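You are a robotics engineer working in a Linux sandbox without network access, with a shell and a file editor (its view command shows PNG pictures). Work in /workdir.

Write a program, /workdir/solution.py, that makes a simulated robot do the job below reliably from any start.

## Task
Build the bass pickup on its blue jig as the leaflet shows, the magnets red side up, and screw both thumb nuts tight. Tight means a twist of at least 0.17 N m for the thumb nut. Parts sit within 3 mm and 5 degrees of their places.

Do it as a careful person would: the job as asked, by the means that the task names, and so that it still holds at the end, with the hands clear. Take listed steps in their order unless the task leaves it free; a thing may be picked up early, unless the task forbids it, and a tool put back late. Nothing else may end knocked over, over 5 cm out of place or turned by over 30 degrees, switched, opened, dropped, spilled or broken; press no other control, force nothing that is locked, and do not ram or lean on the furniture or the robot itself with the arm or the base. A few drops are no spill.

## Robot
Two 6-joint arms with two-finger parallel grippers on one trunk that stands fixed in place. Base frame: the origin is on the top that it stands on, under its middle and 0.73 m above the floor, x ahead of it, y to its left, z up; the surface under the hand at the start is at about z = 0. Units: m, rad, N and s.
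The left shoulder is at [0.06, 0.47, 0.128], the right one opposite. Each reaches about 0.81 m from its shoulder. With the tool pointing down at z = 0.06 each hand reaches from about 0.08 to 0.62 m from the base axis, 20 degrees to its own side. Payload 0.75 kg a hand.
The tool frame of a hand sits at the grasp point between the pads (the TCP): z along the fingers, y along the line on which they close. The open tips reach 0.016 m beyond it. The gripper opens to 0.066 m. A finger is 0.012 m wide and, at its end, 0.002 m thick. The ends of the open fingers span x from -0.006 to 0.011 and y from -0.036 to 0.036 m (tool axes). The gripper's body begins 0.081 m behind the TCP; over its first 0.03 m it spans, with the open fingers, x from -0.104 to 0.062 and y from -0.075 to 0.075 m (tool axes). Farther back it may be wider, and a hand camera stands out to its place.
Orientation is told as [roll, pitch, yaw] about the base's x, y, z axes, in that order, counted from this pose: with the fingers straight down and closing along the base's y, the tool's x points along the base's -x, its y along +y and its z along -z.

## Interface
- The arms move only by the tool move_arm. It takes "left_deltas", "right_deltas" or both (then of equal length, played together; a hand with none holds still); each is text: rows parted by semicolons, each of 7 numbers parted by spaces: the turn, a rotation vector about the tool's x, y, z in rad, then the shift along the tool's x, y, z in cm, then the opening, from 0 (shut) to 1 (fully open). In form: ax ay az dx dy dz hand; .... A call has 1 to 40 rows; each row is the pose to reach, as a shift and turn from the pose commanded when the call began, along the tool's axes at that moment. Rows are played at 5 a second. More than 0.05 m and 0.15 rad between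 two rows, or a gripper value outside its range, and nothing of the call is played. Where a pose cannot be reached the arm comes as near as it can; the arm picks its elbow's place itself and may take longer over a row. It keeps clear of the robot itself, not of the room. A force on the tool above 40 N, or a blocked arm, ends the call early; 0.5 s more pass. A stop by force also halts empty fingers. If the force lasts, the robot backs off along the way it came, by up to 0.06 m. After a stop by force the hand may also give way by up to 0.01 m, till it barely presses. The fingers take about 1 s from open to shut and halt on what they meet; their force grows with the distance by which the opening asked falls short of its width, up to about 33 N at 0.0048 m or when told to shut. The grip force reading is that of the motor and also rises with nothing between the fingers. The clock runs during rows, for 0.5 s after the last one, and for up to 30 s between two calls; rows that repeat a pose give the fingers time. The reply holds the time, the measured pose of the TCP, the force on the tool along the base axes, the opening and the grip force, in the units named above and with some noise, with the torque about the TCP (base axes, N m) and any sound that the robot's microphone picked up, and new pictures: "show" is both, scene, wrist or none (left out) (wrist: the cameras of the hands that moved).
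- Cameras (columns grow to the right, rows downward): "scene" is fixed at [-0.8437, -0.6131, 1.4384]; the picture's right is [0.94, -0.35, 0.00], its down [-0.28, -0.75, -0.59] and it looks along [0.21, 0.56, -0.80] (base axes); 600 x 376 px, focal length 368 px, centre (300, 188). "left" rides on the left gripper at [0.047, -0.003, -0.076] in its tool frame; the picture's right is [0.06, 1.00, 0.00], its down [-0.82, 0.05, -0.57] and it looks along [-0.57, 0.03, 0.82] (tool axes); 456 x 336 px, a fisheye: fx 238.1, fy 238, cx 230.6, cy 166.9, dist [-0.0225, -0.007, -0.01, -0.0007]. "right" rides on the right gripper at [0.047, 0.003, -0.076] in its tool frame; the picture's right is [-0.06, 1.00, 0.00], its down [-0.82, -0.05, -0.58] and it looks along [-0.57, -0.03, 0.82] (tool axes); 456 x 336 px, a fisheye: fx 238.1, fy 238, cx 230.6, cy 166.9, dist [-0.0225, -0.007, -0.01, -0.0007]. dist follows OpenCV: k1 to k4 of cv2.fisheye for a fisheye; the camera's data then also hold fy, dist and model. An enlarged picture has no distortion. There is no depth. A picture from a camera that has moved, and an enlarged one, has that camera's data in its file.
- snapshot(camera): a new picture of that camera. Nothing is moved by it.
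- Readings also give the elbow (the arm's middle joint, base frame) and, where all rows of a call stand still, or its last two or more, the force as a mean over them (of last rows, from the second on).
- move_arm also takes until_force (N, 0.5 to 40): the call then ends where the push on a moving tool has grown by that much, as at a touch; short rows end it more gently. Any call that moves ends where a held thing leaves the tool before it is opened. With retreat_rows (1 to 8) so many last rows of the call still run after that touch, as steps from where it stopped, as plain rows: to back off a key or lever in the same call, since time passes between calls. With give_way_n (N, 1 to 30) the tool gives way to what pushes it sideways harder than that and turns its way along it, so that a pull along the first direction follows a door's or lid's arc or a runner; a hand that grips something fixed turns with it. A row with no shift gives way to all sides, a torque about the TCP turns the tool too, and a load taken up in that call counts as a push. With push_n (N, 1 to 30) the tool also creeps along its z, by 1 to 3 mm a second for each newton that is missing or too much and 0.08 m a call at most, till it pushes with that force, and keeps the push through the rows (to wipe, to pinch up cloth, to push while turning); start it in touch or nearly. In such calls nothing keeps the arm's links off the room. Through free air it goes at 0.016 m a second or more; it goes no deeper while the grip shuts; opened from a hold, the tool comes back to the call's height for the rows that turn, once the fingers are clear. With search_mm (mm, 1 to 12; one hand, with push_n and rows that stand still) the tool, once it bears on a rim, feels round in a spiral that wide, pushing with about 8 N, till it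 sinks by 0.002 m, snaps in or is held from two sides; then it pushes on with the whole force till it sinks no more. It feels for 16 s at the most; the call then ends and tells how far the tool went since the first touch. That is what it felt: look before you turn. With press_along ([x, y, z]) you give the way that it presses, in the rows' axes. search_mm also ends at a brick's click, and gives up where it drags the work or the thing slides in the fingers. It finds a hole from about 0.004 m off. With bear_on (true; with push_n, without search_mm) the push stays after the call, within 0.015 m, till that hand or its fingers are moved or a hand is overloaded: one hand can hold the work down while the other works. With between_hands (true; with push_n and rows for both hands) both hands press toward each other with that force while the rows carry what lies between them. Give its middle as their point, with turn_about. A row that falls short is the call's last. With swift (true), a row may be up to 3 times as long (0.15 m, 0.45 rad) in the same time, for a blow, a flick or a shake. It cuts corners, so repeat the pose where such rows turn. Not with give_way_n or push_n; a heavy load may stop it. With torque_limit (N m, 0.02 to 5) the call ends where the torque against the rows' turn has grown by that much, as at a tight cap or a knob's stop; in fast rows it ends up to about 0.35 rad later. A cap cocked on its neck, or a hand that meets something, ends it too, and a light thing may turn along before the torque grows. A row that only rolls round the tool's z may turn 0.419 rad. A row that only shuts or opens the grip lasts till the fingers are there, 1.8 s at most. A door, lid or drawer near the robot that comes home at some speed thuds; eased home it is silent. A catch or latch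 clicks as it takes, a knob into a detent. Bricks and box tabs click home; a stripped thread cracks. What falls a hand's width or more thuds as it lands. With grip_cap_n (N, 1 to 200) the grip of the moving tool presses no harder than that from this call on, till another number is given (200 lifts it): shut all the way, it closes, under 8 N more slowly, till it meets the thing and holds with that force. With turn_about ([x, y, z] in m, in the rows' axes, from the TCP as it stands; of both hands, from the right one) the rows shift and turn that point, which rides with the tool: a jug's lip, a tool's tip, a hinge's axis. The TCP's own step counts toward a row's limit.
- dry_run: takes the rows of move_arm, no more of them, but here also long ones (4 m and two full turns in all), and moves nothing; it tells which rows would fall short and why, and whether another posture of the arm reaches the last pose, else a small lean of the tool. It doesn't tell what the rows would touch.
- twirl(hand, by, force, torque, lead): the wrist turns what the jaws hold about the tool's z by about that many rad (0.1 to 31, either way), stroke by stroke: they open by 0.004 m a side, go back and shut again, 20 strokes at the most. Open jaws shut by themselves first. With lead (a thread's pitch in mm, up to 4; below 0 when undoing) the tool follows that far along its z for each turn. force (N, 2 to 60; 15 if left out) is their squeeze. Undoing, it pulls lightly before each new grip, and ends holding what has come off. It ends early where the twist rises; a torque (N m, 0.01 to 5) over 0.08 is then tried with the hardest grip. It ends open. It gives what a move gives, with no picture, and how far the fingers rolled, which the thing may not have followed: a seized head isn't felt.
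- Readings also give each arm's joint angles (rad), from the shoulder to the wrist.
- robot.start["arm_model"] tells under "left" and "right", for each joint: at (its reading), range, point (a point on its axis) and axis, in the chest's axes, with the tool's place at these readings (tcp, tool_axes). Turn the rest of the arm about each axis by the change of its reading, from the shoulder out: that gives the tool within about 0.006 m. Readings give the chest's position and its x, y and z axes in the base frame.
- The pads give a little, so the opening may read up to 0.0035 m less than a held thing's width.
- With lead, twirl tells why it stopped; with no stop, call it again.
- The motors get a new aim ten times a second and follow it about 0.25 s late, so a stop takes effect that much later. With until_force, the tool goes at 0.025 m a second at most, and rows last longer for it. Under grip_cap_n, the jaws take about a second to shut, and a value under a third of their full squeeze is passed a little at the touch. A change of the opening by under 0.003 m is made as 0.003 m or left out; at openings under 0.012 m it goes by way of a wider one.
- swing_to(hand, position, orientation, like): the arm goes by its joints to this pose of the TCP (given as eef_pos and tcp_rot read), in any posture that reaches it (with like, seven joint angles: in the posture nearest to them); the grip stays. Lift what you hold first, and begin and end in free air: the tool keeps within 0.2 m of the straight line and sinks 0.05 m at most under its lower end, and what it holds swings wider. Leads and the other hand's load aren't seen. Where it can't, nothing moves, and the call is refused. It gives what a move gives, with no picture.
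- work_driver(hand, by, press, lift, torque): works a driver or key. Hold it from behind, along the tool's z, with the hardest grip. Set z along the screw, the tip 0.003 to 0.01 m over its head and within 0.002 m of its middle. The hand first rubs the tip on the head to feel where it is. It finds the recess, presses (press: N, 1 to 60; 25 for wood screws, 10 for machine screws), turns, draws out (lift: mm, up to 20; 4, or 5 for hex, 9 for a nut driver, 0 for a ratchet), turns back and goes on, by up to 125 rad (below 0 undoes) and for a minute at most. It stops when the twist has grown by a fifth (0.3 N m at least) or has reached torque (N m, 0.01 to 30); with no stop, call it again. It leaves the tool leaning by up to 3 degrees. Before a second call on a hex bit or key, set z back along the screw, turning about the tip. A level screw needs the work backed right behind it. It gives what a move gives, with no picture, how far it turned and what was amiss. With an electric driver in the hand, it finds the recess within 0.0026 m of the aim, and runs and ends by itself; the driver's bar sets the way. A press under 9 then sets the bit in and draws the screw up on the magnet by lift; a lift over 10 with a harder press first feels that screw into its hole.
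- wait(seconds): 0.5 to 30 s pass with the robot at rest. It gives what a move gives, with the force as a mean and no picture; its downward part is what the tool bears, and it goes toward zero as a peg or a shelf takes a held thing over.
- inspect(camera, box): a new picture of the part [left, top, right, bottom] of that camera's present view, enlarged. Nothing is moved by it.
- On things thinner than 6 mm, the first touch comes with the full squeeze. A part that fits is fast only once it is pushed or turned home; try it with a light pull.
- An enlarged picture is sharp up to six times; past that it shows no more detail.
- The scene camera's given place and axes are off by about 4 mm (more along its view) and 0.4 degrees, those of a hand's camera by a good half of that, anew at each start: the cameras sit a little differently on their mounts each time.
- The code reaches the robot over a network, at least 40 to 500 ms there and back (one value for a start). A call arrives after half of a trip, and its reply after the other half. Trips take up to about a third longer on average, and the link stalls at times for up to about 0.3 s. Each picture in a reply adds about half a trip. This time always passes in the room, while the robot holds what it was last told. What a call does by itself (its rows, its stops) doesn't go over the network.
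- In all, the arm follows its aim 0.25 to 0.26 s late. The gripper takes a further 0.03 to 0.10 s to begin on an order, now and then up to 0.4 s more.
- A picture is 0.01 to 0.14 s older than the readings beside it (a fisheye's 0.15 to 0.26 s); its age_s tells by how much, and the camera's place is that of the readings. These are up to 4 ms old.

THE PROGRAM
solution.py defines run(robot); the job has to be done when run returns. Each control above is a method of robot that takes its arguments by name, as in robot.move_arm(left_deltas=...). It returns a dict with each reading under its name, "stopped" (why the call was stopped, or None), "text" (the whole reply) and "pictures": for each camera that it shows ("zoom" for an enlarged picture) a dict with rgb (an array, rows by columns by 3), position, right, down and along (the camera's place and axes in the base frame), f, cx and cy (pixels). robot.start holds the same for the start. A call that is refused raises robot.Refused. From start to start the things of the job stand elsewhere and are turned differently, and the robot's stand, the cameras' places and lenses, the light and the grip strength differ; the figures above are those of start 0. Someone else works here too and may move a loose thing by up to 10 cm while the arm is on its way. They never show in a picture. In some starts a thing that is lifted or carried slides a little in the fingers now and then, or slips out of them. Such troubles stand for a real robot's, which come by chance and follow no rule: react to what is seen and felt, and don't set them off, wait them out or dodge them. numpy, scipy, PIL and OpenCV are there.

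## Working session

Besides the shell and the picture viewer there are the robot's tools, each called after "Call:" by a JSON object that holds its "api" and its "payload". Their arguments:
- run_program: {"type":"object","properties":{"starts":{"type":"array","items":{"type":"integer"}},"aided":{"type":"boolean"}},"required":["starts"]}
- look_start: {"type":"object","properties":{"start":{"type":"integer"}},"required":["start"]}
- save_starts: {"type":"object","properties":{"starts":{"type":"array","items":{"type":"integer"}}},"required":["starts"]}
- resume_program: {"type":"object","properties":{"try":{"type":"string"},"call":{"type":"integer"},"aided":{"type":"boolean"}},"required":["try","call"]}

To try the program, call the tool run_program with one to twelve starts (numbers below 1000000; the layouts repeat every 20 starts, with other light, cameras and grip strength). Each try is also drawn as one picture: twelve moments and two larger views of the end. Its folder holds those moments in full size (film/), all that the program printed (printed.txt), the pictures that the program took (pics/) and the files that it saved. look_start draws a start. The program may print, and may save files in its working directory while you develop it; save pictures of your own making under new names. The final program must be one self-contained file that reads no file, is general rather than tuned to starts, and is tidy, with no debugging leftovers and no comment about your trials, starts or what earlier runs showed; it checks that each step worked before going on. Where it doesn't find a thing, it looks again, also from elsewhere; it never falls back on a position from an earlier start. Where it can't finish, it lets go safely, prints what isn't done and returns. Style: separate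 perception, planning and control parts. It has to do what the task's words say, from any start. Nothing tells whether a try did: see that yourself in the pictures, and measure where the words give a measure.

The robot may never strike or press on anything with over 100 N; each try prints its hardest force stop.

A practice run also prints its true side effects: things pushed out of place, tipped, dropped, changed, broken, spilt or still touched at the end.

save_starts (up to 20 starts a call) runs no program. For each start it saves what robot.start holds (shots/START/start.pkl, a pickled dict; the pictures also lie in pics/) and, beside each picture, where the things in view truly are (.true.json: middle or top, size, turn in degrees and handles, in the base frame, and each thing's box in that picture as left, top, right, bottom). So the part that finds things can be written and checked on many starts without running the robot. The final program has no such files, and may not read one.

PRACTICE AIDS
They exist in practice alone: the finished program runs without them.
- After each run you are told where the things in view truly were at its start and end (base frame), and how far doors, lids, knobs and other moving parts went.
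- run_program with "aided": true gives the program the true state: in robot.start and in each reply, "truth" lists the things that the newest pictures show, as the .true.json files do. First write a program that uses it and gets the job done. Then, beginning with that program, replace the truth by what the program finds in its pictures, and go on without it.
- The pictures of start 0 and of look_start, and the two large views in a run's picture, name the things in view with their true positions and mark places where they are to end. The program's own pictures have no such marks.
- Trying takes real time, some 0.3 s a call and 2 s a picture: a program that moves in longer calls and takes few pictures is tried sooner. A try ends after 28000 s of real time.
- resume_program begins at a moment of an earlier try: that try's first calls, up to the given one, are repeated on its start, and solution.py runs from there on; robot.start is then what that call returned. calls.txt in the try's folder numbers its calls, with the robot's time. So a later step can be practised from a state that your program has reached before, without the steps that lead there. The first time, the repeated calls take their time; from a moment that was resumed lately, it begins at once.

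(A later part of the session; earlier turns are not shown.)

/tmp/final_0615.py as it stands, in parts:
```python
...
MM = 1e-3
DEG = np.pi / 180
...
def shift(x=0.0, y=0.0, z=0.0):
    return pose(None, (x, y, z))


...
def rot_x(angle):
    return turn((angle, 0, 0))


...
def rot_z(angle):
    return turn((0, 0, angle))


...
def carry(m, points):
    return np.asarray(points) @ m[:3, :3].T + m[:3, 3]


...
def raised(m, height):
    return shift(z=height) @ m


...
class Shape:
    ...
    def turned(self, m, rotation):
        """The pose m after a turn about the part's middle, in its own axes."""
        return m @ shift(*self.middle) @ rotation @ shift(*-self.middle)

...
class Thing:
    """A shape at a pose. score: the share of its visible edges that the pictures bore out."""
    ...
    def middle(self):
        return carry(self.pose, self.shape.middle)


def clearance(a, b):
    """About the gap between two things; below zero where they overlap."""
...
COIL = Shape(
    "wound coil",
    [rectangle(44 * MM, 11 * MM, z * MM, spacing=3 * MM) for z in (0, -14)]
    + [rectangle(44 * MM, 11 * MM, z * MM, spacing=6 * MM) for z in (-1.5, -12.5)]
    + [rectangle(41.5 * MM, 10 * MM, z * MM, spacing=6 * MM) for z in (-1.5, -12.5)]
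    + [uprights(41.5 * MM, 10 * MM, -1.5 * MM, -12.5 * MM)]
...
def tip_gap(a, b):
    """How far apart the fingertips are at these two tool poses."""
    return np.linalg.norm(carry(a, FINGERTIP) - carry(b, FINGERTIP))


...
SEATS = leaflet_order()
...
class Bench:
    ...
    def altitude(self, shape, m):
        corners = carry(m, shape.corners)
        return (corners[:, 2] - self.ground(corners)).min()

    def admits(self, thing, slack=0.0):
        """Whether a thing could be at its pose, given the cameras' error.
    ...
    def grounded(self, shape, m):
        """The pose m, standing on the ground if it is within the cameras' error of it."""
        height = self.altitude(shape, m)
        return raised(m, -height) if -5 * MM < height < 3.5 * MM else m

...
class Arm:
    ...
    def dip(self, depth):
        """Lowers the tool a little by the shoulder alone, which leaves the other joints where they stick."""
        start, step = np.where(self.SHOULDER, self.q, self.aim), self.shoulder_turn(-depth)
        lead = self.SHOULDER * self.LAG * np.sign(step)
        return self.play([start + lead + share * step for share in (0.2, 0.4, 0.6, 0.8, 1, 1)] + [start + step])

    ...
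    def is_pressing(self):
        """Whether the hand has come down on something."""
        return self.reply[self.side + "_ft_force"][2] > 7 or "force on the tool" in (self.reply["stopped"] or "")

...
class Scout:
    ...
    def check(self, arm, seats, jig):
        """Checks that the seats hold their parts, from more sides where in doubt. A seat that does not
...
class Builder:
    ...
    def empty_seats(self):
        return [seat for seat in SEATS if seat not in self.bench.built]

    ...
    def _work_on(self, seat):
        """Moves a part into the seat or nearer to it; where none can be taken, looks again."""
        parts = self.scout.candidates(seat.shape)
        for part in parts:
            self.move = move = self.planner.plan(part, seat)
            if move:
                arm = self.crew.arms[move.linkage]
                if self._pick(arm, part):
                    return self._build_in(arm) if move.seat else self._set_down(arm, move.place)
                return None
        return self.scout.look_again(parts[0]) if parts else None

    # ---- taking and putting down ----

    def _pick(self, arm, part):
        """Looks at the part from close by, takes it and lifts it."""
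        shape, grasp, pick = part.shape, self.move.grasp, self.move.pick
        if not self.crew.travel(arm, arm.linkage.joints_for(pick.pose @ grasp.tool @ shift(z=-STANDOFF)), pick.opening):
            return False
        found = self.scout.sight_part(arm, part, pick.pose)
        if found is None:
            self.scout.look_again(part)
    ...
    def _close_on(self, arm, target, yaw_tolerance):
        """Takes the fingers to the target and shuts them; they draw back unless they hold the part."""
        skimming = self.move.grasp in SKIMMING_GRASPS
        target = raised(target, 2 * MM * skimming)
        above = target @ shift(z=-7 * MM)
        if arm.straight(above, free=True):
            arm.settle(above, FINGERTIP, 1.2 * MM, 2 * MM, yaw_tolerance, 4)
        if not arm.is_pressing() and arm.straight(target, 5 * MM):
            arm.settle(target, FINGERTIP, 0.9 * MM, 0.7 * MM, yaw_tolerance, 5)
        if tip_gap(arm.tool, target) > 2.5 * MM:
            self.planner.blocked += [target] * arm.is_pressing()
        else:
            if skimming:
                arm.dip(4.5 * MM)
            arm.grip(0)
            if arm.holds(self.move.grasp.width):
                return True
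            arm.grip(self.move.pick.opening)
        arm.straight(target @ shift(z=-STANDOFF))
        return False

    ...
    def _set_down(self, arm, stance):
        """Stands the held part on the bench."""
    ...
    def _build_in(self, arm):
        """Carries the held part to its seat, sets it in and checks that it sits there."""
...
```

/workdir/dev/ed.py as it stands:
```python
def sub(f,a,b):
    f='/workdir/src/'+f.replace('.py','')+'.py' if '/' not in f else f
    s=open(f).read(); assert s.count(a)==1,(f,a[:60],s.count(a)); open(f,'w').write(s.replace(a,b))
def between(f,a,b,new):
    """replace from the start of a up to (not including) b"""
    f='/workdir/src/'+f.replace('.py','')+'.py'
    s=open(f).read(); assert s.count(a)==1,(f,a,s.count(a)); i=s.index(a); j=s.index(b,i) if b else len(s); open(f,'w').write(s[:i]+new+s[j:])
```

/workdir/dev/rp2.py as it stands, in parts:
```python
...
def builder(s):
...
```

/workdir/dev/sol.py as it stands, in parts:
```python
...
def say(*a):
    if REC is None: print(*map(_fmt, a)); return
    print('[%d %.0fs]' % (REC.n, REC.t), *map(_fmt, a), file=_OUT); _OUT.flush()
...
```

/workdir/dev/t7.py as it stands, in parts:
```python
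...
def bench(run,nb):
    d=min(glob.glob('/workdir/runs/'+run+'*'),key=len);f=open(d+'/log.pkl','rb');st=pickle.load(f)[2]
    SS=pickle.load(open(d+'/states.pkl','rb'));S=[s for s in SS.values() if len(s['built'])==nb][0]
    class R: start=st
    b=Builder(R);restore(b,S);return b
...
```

```bash
cd /workdir/dev; python3 - <<'EOF'
from ed import *
sub('70_job','''                    return self._build_in(arm) if move.seat else self._set_down(arm, move.place)
                return None
''','''                    return self._build_in(arm) if move.seat else self._set_down(arm, move.place)
                return self._check_under(arm, part)
''')
sub('70_job','''    # ---- taking and putting down ----
''','''    def _check_under(self, arm, part):
        """Checks the seat that a part was perched on, if any: fingers that miss the part may send it home."""
        def is_over(thing, seat):
            place = carry(self.bench.jig @ seat.offset, seat.shape.middle)
            return thing.shape is seat.shape and np.hypot(*(thing.middle - place)[:2]) < 6 * MM

        for seat in self.empty_seats():
            if is_over(part, seat) and not seat.thread:
                say("  CHECK UNDER", SEATS.index(seat))  # dev
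                self.bench.loose = [other for other in self.bench.loose if not is_over(other, seat)]
                self.bench.built.append(seat)
                self.scout.check(arm, [seat], self.bench.jig)

    # ---- taking and putting down ----
''')
sub('70_job','''        target = raised(target, 2 * MM * skimming)
''','''        rise = abs(target[2, 1]) * (self.move.pick.opening - self.move.grasp.width) / 2     # of the lower finger, as it shuts
        target = raised(target, (2 * MM + rise) * skimming)
''')
sub('70_job','''                arm.dip(4.5 * MM)
''','''                arm.dip(4.5 * MM + 2 * rise)
''')
sub('70_job','''        if tip_gap(arm.tool, target) > 2.5 * MM:
''','''        say("  at target", skimming, rise * 1e3, tip_gap(arm.tool, target) * 1e3, arm.is_pressing())  # dev
        if tip_gap(arm.tool, target) > 2.5 * MM:
''')
EOF
cd ..; python3 build.py last=6 tries=14 limit=840; python3 -c "import solution" && cd dev && cat > r119b.py <<'EOF'
from rp2 import *
b=builder(119); arms={a.side:a for a in b.crew.arms.values()}
t=Thing(COIL,COIL.turned(shift(0.3969,-0.0974,0.0332)@rot_z(158*DEG),rot_x(0)))
low=Thing(COIL,raised(t.pose,-b.bench.altitude(COIL,t.pose)))
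print('altitude',b.bench.altitude(COIL,t.pose),'clear if lowered',clearance(low,b.bench.fixed[0]))
for dz in (-2,-1,0,1):
    g=Thing(COIL,b.bench.grounded(COIL,raised(t.pose,dz*MM))); print(dz,g.middle.round(4),b.bench.admits(g))
EOF
timeout 40 python3 r119b.py | tail -5
```

```text
altitude 0.003300000000000001 clear if lowered -0.0034970806013252375
-2 [ 0.3969 -0.0974  0.0242] True
-1 [ 0.3969 -0.0974  0.0252] True
0 [ 0.3969 -0.0974  0.0262] True
1 [ 0.3969 -0.0974  0.0272] True
```

Call:
{"api": "run_program", "payload": {"starts": [111,112,119], "aided": false}}

```text
start 111: the program ran to its end; ended at 636 s after 296 calls; force stops 0; side effects: pickup coil1 is still touched; picture: runs/030_start111/film.png
truly, at the start (base frame, m): baseplate middle [0.23, 0.24, 0.021], turned -90.0 degrees; spacer frame middle [0.315, 0.24, 0.024], turned -90.0 degrees; bar magnet middle [0.388, 0.275, 0.023], turned -90.0 degrees; bar magnet middle [0.388, 0.205, 0.023], turned -90.0 degrees; wound coil middle [0.416, -0.306, 0.021], turned -160.0 degrees; wound coil middle [0.497, -0.223, 0.021], turned 153.0 degrees; pole piece middle [0.442, -0.125, 0.025], turned -57.0 degrees; pole piece middle [0.477, 0.108, 0.025], turned 141.0 degrees; pole piece middle [0.143, -0.207, 0.013], turned 152.0 degrees; pole piece middle [0.217, -0.28, 0.025], turned 64.0 degrees; pole piece middle [0.433, 0.221, 0.025], turned 66.0 degrees; pole piece middle [0.178, -0.157, 0.025], turned 122.0 degrees; pole piece middle [0.185, -0.132, 0.025], turned -89.0 degrees; pole piece middle [0.385, -0.056, 0.025], turned 38.0 degrees; pickup cover middle [0.455, -0.033, 0.02], turned 91.0 degrees; thumb nut middle [0.151, 0.036, 0.013], turned 142.0 degrees
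truly, at the end (base frame, m): baseplate middle [0.32, 0.035, 0.041], turned -90.0 degrees; spacer frame middle [0.32, 0.035, 0.047], turned 90.0 degrees; bar magnet middle [0.321, 0.055, 0.046], turned -90.0 degrees; bar magnet middle [0.321, 0.015, 0.046], turned 89.0 degrees; wound coil middle [0.332, 0.036, 0.056], turned -90.0 degrees; wound coil middle [0.297, 0.003, 0.098], turned 136.0 degrees; pole piece middle [0.442, -0.125, 0.025], turned -57.0 degrees; pole piece middle [0.477, 0.108, 0.025], turned 141.0 degrees; pole piece middle [0.143, -0.207, 0.013], turned 152.0 degrees; pole piece middle [0.217, -0.28, 0.025], turned 64.0 degrees; pole piece middle [0.433, 0.221, 0.025], turned 66.0 degrees; pole piece middle [0.178, -0.157, 0.025], turned 122.0 degrees; pole piece middle [0.185, -0.132, 0.025], turned -89.0 degrees; pole piece middle [0.369, -0.059, 0.017], turned 98.0 degrees; pickup cover middle [0.455, -0.033, 0.02], turned 92.0 degrees; thumb nut middle [0.151, 0.036, 0.013], turned 142.0 degrees
           ~~~~^^^^^
  File "solution.py", line 2523, in _dog
    if _time.time() - _T0 > LIMIT: _bark()
                                   ~~~~~^^
  File "solution.py", line 2518, in _bark
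    def _bark(*a): raise Halt('WATCHDOG')
                   ^^^^^^^^^^^^^^^^^^^^^^
<run_path>.Halt: WATCHDOG

start 112: the program ran to its end; ended at 592 s after 282 calls; force stops 0; side effects: none; picture: runs/030_start112/film.png
truly, at the start (base frame, m): baseplate middle [0.23, 0.29, 0.021], turned -90.0 degrees; spacer frame middle [0.315, 0.29, 0.024], turned -90.0 degrees; bar magnet middle [0.388, 0.325, 0.023], turned -90.0 degrees; bar magnet middle [0.388, 0.255, 0.023], turned -90.0 degrees; wound coil middle [0.218, -0.12, 0.025], turned -90.0 degrees; wound coil middle [0.274, -0.12, 0.025], turned -90.0 degrees; pole piece middle [0.455, 0.16, 0.025], turned 138.0 degrees; pole piece middle [0.48, -0.037, 0.025], turned 128.0 degrees; pole piece middle [0.271, -0.211, 0.025], turned -121.0 degrees; pole piece middle [0.179, -0.201, 0.025], turned 141.0 degrees; pole piece middle [0.415, -0.218, 0.025], turned 98.0 degrees; pole piece middle [0.484, 0.08, 0.025], turned -89.0 degrees; pole piece middle [0.419, 0.005, 0.025], turned -64.0 degrees; pole piece middle [0.462, 0.02, 0.025], turned 96.0 degrees; pickup cover middle [0.474, -0.216, 0.02], turned -81.0 degrees; thumb nut middle [0.153, -0.014, 0.013], turned 12.0 degrees
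truly, at the end (base frame, m): baseplate middle [0.32, 0.085, 0.041], turned -90.0 degrees; spacer frame middle [0.32, 0.085, 0.047], turned 90.0 degrees; bar magnet middle [0.32, 0.065, 0.046], turned 90.0 degrees; bar magnet middle [0.32, 0.104, 0.046], turned -89.0 degrees; wound coil middle [0.332, 0.085, 0.056], turned -90.0 degrees; wound coil middle [0.308, 0.085, 0.056], turned 90.0 degrees; pole piece middle [0.455, 0.16, 0.025], turned 138.0 degrees; pole piece middle [0.271, -0.211, 0.025], turned -121.0 degrees; pole piece middle [0.179, -0.201, 0.025], turned 141.0 degrees; pole piece middle [0.415, -0.218, 0.025], turned 98.0 degrees; pole piece middle [0.484, 0.08, 0.025], turned -89.0 degrees; pickup cover middle [0.474, -0.216, 0.02], turned -81.0 degrees; thumb nut middle [0.153, -0.014, 0.013], turned 12.0 degrees; thumb nut middle [0.235, 0.101, 0.025], turned 85.0 degrees; teal t-shirt middle [0.29, -0.406, 0.035], its own corners (two of the hem, then the upper outer ends) [[0.285, -0.487, 0.002], [0.267, -0.411, 0.001], [0.388, -0.39, 0.001], [0.217, -0.467, 0.003]], the middle of its top edge [0.343, -0.314, 0.002], 17% lying open; yellow plug middle [0.284, -0.596, 0.006], turned -15.0 degrees
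Not finished: LAST

start 119: the program ran to its end; ended at 429 s after 234 calls; force stops 0; side effects: none; picture: runs/030_start119/film.png
truly, at the start (base frame, m): baseplate middle [0.23, 0.24, 0.021], turned -90.0 degrees; spacer frame middle [0.315, 0.24, 0.024], turned -90.0 degrees; bar magnet middle [0.388, 0.275, 0.023], turned -90.0 degrees; bar magnet middle [0.388, 0.205, 0.023], turned -90.0 degrees; wound coil middle [0.395, -0.1, 0.026], turned 158.0 degrees; wound coil middle [0.465, -0.282, 0.021], turned 61.0 degrees; pole piece middle [0.472, 0.116, 0.025], turned 123.0 degrees; pole piece middle [0.428, -0.215, 0.025], turned -28.0 degrees; pole piece middle [0.21, -0.266, 0.025], turned 129.0 degrees; pole piece middle [0.276, -0.292, 0.025], turned 126.0 degrees; pole piece middle [0.358, -0.274, 0.025], turned -147.0 degrees; pole piece middle [0.453, 0.156, 0.025], turned 93.0 degrees; pole piece middle [0.456, -0.145, 0.025], turned -15.0 degrees; pole piece middle [0.222, -0.139, 0.025], turned 147.0 degrees; pickup cover middle [0.428, 0.035, 0.02], turned -90.0 degrees; thumb nut middle [0.145, 0.138, 0.013], turned -119.0 degrees
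truly, at the end (base frame, m): baseplate middle [0.32, 0.035, 0.041], turned -90.0 degrees; spacer frame middle [0.32, 0.035, 0.047], turned 90.0 degrees; bar magnet middle [0.32, 0.055, 0.046], turned -90.0 degrees; bar magnet middle [0.32, 0.016, 0.046], turned 90.0 degrees; wound coil middle [0.332, 0.035, 0.056], turned -90.0 degrees; wound coil middle [0.308, 0.035, 0.056], turned -90.0 degrees; pole piece middle [0.472, 0.116, 0.025], turned 123.0 degrees; pole piece middle [0.428, -0.215, 0.025], turned -28.0 degrees; pole piece middle [0.21, -0.266, 0.025], turned 129.0 degrees; pole piece middle [0.276, -0.292, 0.025], turned 126.0 degrees; pole piece middle [0.358, -0.274, 0.025], turned -147.0 degrees; pole piece middle [0.453, 0.156, 0.025], turned 93.0 degrees; pole piece middle [0.456, -0.145, 0.025], turned -15.0 degrees; pole piece middle [0.222, -0.139, 0.025], turned 147.0 degrees; pickup cover middle [0.428, 0.035, 0.02], turned -90.0 degrees; thumb nut middle [0.145, 0.138, 0.013], turned -119.0 degrees
Not finished: LAST
```

```bash
cd /workdir; python3 build.py final; python3 dev/lint.py | tail -2; python3 -c "import solution; print('imports')"; diff /tmp/final_0615.py solution.py; echo "== 112"; grep -h "MOVE\|LOST\|at target\|gripped\|STATE\|NO PLAN\|CHECK\|STOP" runs/030_start112/dev.txt | cut -c1-170 | head -30; echo "== 111"; grep -h "MOVE\|LOST\|at target\|gripped\|STATE\|NO PLAN\|CHECK\|STOP\|seated\|set down\|sits\|  in \|Error" runs/030_start111/dev.txt | awk '/STATE 5/{p=1} p' | cut -c1-170 | head -70
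```

```text
unknown attrs ['Refused', 'equations', 'inspect', 'move_arm', 'simplices', 'snapshot', 'start', 'swing_to', 'total', 'x']
long lines []
imports
1133c1133,1134
<         It may stick up from a built part's holes or hang on a stud; a pole piece does not get under what lies on the rests.
---
>         It may stick up from a built part's holes or hang on a stud; a coil may lie across the holder's rim;
>         a pole piece does not get under what lies on the rests.
1138c1139,1140
<         others = [Thing(JIG_BLOCK, self.jig)] + self.stack(but=holed + [None]) + self.fixed + self.loose
---
>         fixed = [Thing(other.shape, raised(other.pose, -2 * MM * (thing.shape is COIL))) for other in self.fixed]
>         others = [Thing(JIG_BLOCK, self.jig)] + self.stack(but=holed + [None]) + fixed + self.loose
1155c1157
<         """The pose m, standing on the ground if it is within the cameras' error of it."""
---
>         """The pose m, standing on the ground if it is within the cameras' error of it and no fixed thing props it up."""
1157c1159,1161
<         return raised(m, -height) if -5 * MM < height < 3.5 * MM else m
---
>         standing = Thing(shape, raised(m, -height))
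>         propped = height > 0 and any(clearance(standing, other) < -2 * MM for other in self.fixed)
>         return standing.pose if -5 * MM < height < 3.5 * MM and not propped else m
2323c2327
<                 return None
---
>                 return self._check_under(arm, part)
2325a2330,2341
>     def _check_under(self, arm, part):
>         """Checks the seat that a part was perched on, if any: fingers that miss the part may send it home."""
>         def is_over(thing, seat):
>             place = carry(self.bench.jig @ seat.offset, seat.shape.middle)
>             return thing.shape is seat.shape and np.hypot(*(thing.middle - place)[:2]) < 6 * MM
> 
>         for seat in self.empty_seats():
>             if is_over(part, seat) and not seat.thread:
>                 self.bench.loose = [other for other in self.bench.loose if not is_over(other, seat)]
>                 self.bench.built.append(seat)
>                 self.scout.check(arm, [seat], self.bench.jig)
> 
2352c2368,2369
<         target = raised(target, 2 * MM * skimming)
---
>         rise = abs(target[2, 1]) * (self.move.pick.opening - self.move.grasp.width) / 2     # of the lower finger, as it shuts
>         target = raised(target, (2 * MM + rise) * skimming)
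2362c2379
<                 arm.dip(4.5 * MM)
---
>                 arm.dip(4.5 * MM + 2 * rise)
== 112
[92 203s] === STATE 0 real 340
[92 203s] MOVE baseplate 0 [235.8 288.1 21.3] (left seat cost 0.07 lean 0.00 0.00 open 64.00 drop 2.60 [324.7 79.2 53.9])
[103 253s]   at target False 0.00 1.98 False
[104 254s]   gripped 49.50 29.50 [-0.3 1.3 -1.7 -6.9 -7.9 1.3]
[122 283s] === STATE 1 real 436
[122 283s] MOVE spacer frame 1 [320.9 287.3 24.1] (left seat cost 0.03 lean 0.00 0.00 open 64.00 drop 0.00 [324.7 86.5 60.0])
[133 303s]   at target False 0.00 1.95 False
[134 304s]   gripped 49.10 28.60 [0.5 0.1 1.8 9.3 1.7 -0.7]
[145 332s]    STOP row 2 (left hand): it sank and bears again, or is held from two sides ()
[150 338s] === STATE 2 real 505
[150 338s] MOVE bar magnet 2 [393.9 251.9 22.1] (left seat cost 0.30 lean 0.00 0.00 open 22.00 drop 4.70 [324.8 106.0 62.3])
[158 352s]   at target False 0.05 0.38 False
[159 354s]   gripped 6.80 29.60 [-0.0 0.4 -0.3 7.4 -0.3 1.2]
[179 384s] === STATE 3 real 567
[179 384s] MOVE bar magnet 3 [394.4 321.4 22.0] (left seat cost 0.31 lean 0.00 0.00 open 22.00 drop 4.70 [324.0 60.5 62.3])
[188 400s]   at target False 0.05 2.03 False
[189 402s]   gripped 6.80 28.80 [-0.4 0.5 -2.1 8.4 2.3 -0.1]
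[205 430s] === STATE 4 real 630
[205 430s] MOVE wound coil 4 [221.0 -121.2 22.9] (right seat cost 0.80 lean 18.00 18.00 open 36.00 drop 0.00 [335.8 76.3 68.8])
[217 454s]   at target False 0.00 0.55 False
[218 456s]   gripped 20.90 29.10 [0.1 -0.0 -0.4 -7.5 1.4 4.8]
[234 485s] === STATE 5 real 710
[234 485s] MOVE wound coil 5 [277.0 -121.7 22.9] (right SPOT cost 0.18 lean 0.00 0.00 open 36.00 drop 0.00 [217.5 51.8 35.9])
[242 503s]   at target False 0.00 0.62 False
[243 505s]   gripped 20.90 29.30 [-0.3 0.0 -0.0 2.1 -0.2 -0.9]
[254 528s] === STATE 5 real 752
[254 528s] MOVE wound coil 5 [214.5 54.0 22.9] (left seat cost 1.52 lean 0.00 0.00 open 36.00 drop 3.35 [313.6 85.4 77.9])
[265 555s]   at target False 0.00 0.90 False
[266 556s]   gripped 20.90 29.30 [0.0 -0.3 -0.5 5.7 -3.3 -1.0]
[280 586s] === STATE 6 real 820
== 111
[198 409s] === STATE 5 real 601
[198 409s] MOVE wound coil 5 [500.0 -222.5 22.9] (right SPOT cost 0.28 lean 9.00 9.00 open 36.00 drop 0.00 [232.6 30.5 35.2])
[203 420s]   at target False 0.00 0.41 False
[204 421s]   gripped 20.80 33.30 [0.6 -1.1 -0.0 1.2 -3.3 1.1]
[206 427s]    STOP row 10 (right hand): the held thing left the tool ()
[206 427s]   LOST 0.00
[215 448s] === STATE 5 real 666
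[215 448s] MOVE wound coil 5 [409.1 -51.4 19.0] (right SPOT cost 3.24 lean 0.00 0.00 open 27.00 drop 0.00 [223.7 66.8 31.0])
[225 490s]   at target False 0.00 1.46 False
[226 492s]   gripped 20.90 33.30 [-0.6 -0.9 -0.1 10.5 -2.0 -1.1]
[232 504s]   set down [232.9 43.7 14.0] [232.6 45.1 12.0]
[235 509s] === STATE 5 real 721
[235 509s] MOVE wound coil 5 [232.9 43.8 19.0] (left SPOT cost 7.55 lean 27.00 63.00 open 36.00 drop 0.00 [232.6 37.4 85.3])
[244 528s]   at target False 0.01 0.59 False
[245 530s]   gripped 20.90 33.20 [0.5 0.8 -0.4 -7.9 -6.2 1.6]
[252 546s]   set down [230.9 18.4 55.4] [232.6 18.1 56.0]
[255 551s] === STATE 5 real 759
[255 551s] MOVE wound coil 5 [230.9 25.4 56.0] (right SPOT cost 6.07 lean 45.00 45.00 open 36.00 drop 0.00 [272.5 -120.9 34.9])
[269 580s]   at target False 0.02 1.33 False
[270 581s]   gripped 20.80 33.70 [-0.0 -0.1 -0.2 0.2 3.8 -6.5]
[282 608s]   set down [272.7 -114.8 33.0] [272.5 -114.9 29.9]
[285 613s] === STATE 5 real 823
[285 613s] MOVE wound coil 5 [272.7 -114.8 22.9] (right seat cost 2.22 lean 0.00 0.00 open 36.00 drop 3.35 [311.6 31.8 77.9])
[293 627s]   at target False 0.05 0.56 False
[294 628s]   gripped 20.80 33.50 [1.2 0.9 -0.1 -8.5 7.2 1.1]
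```

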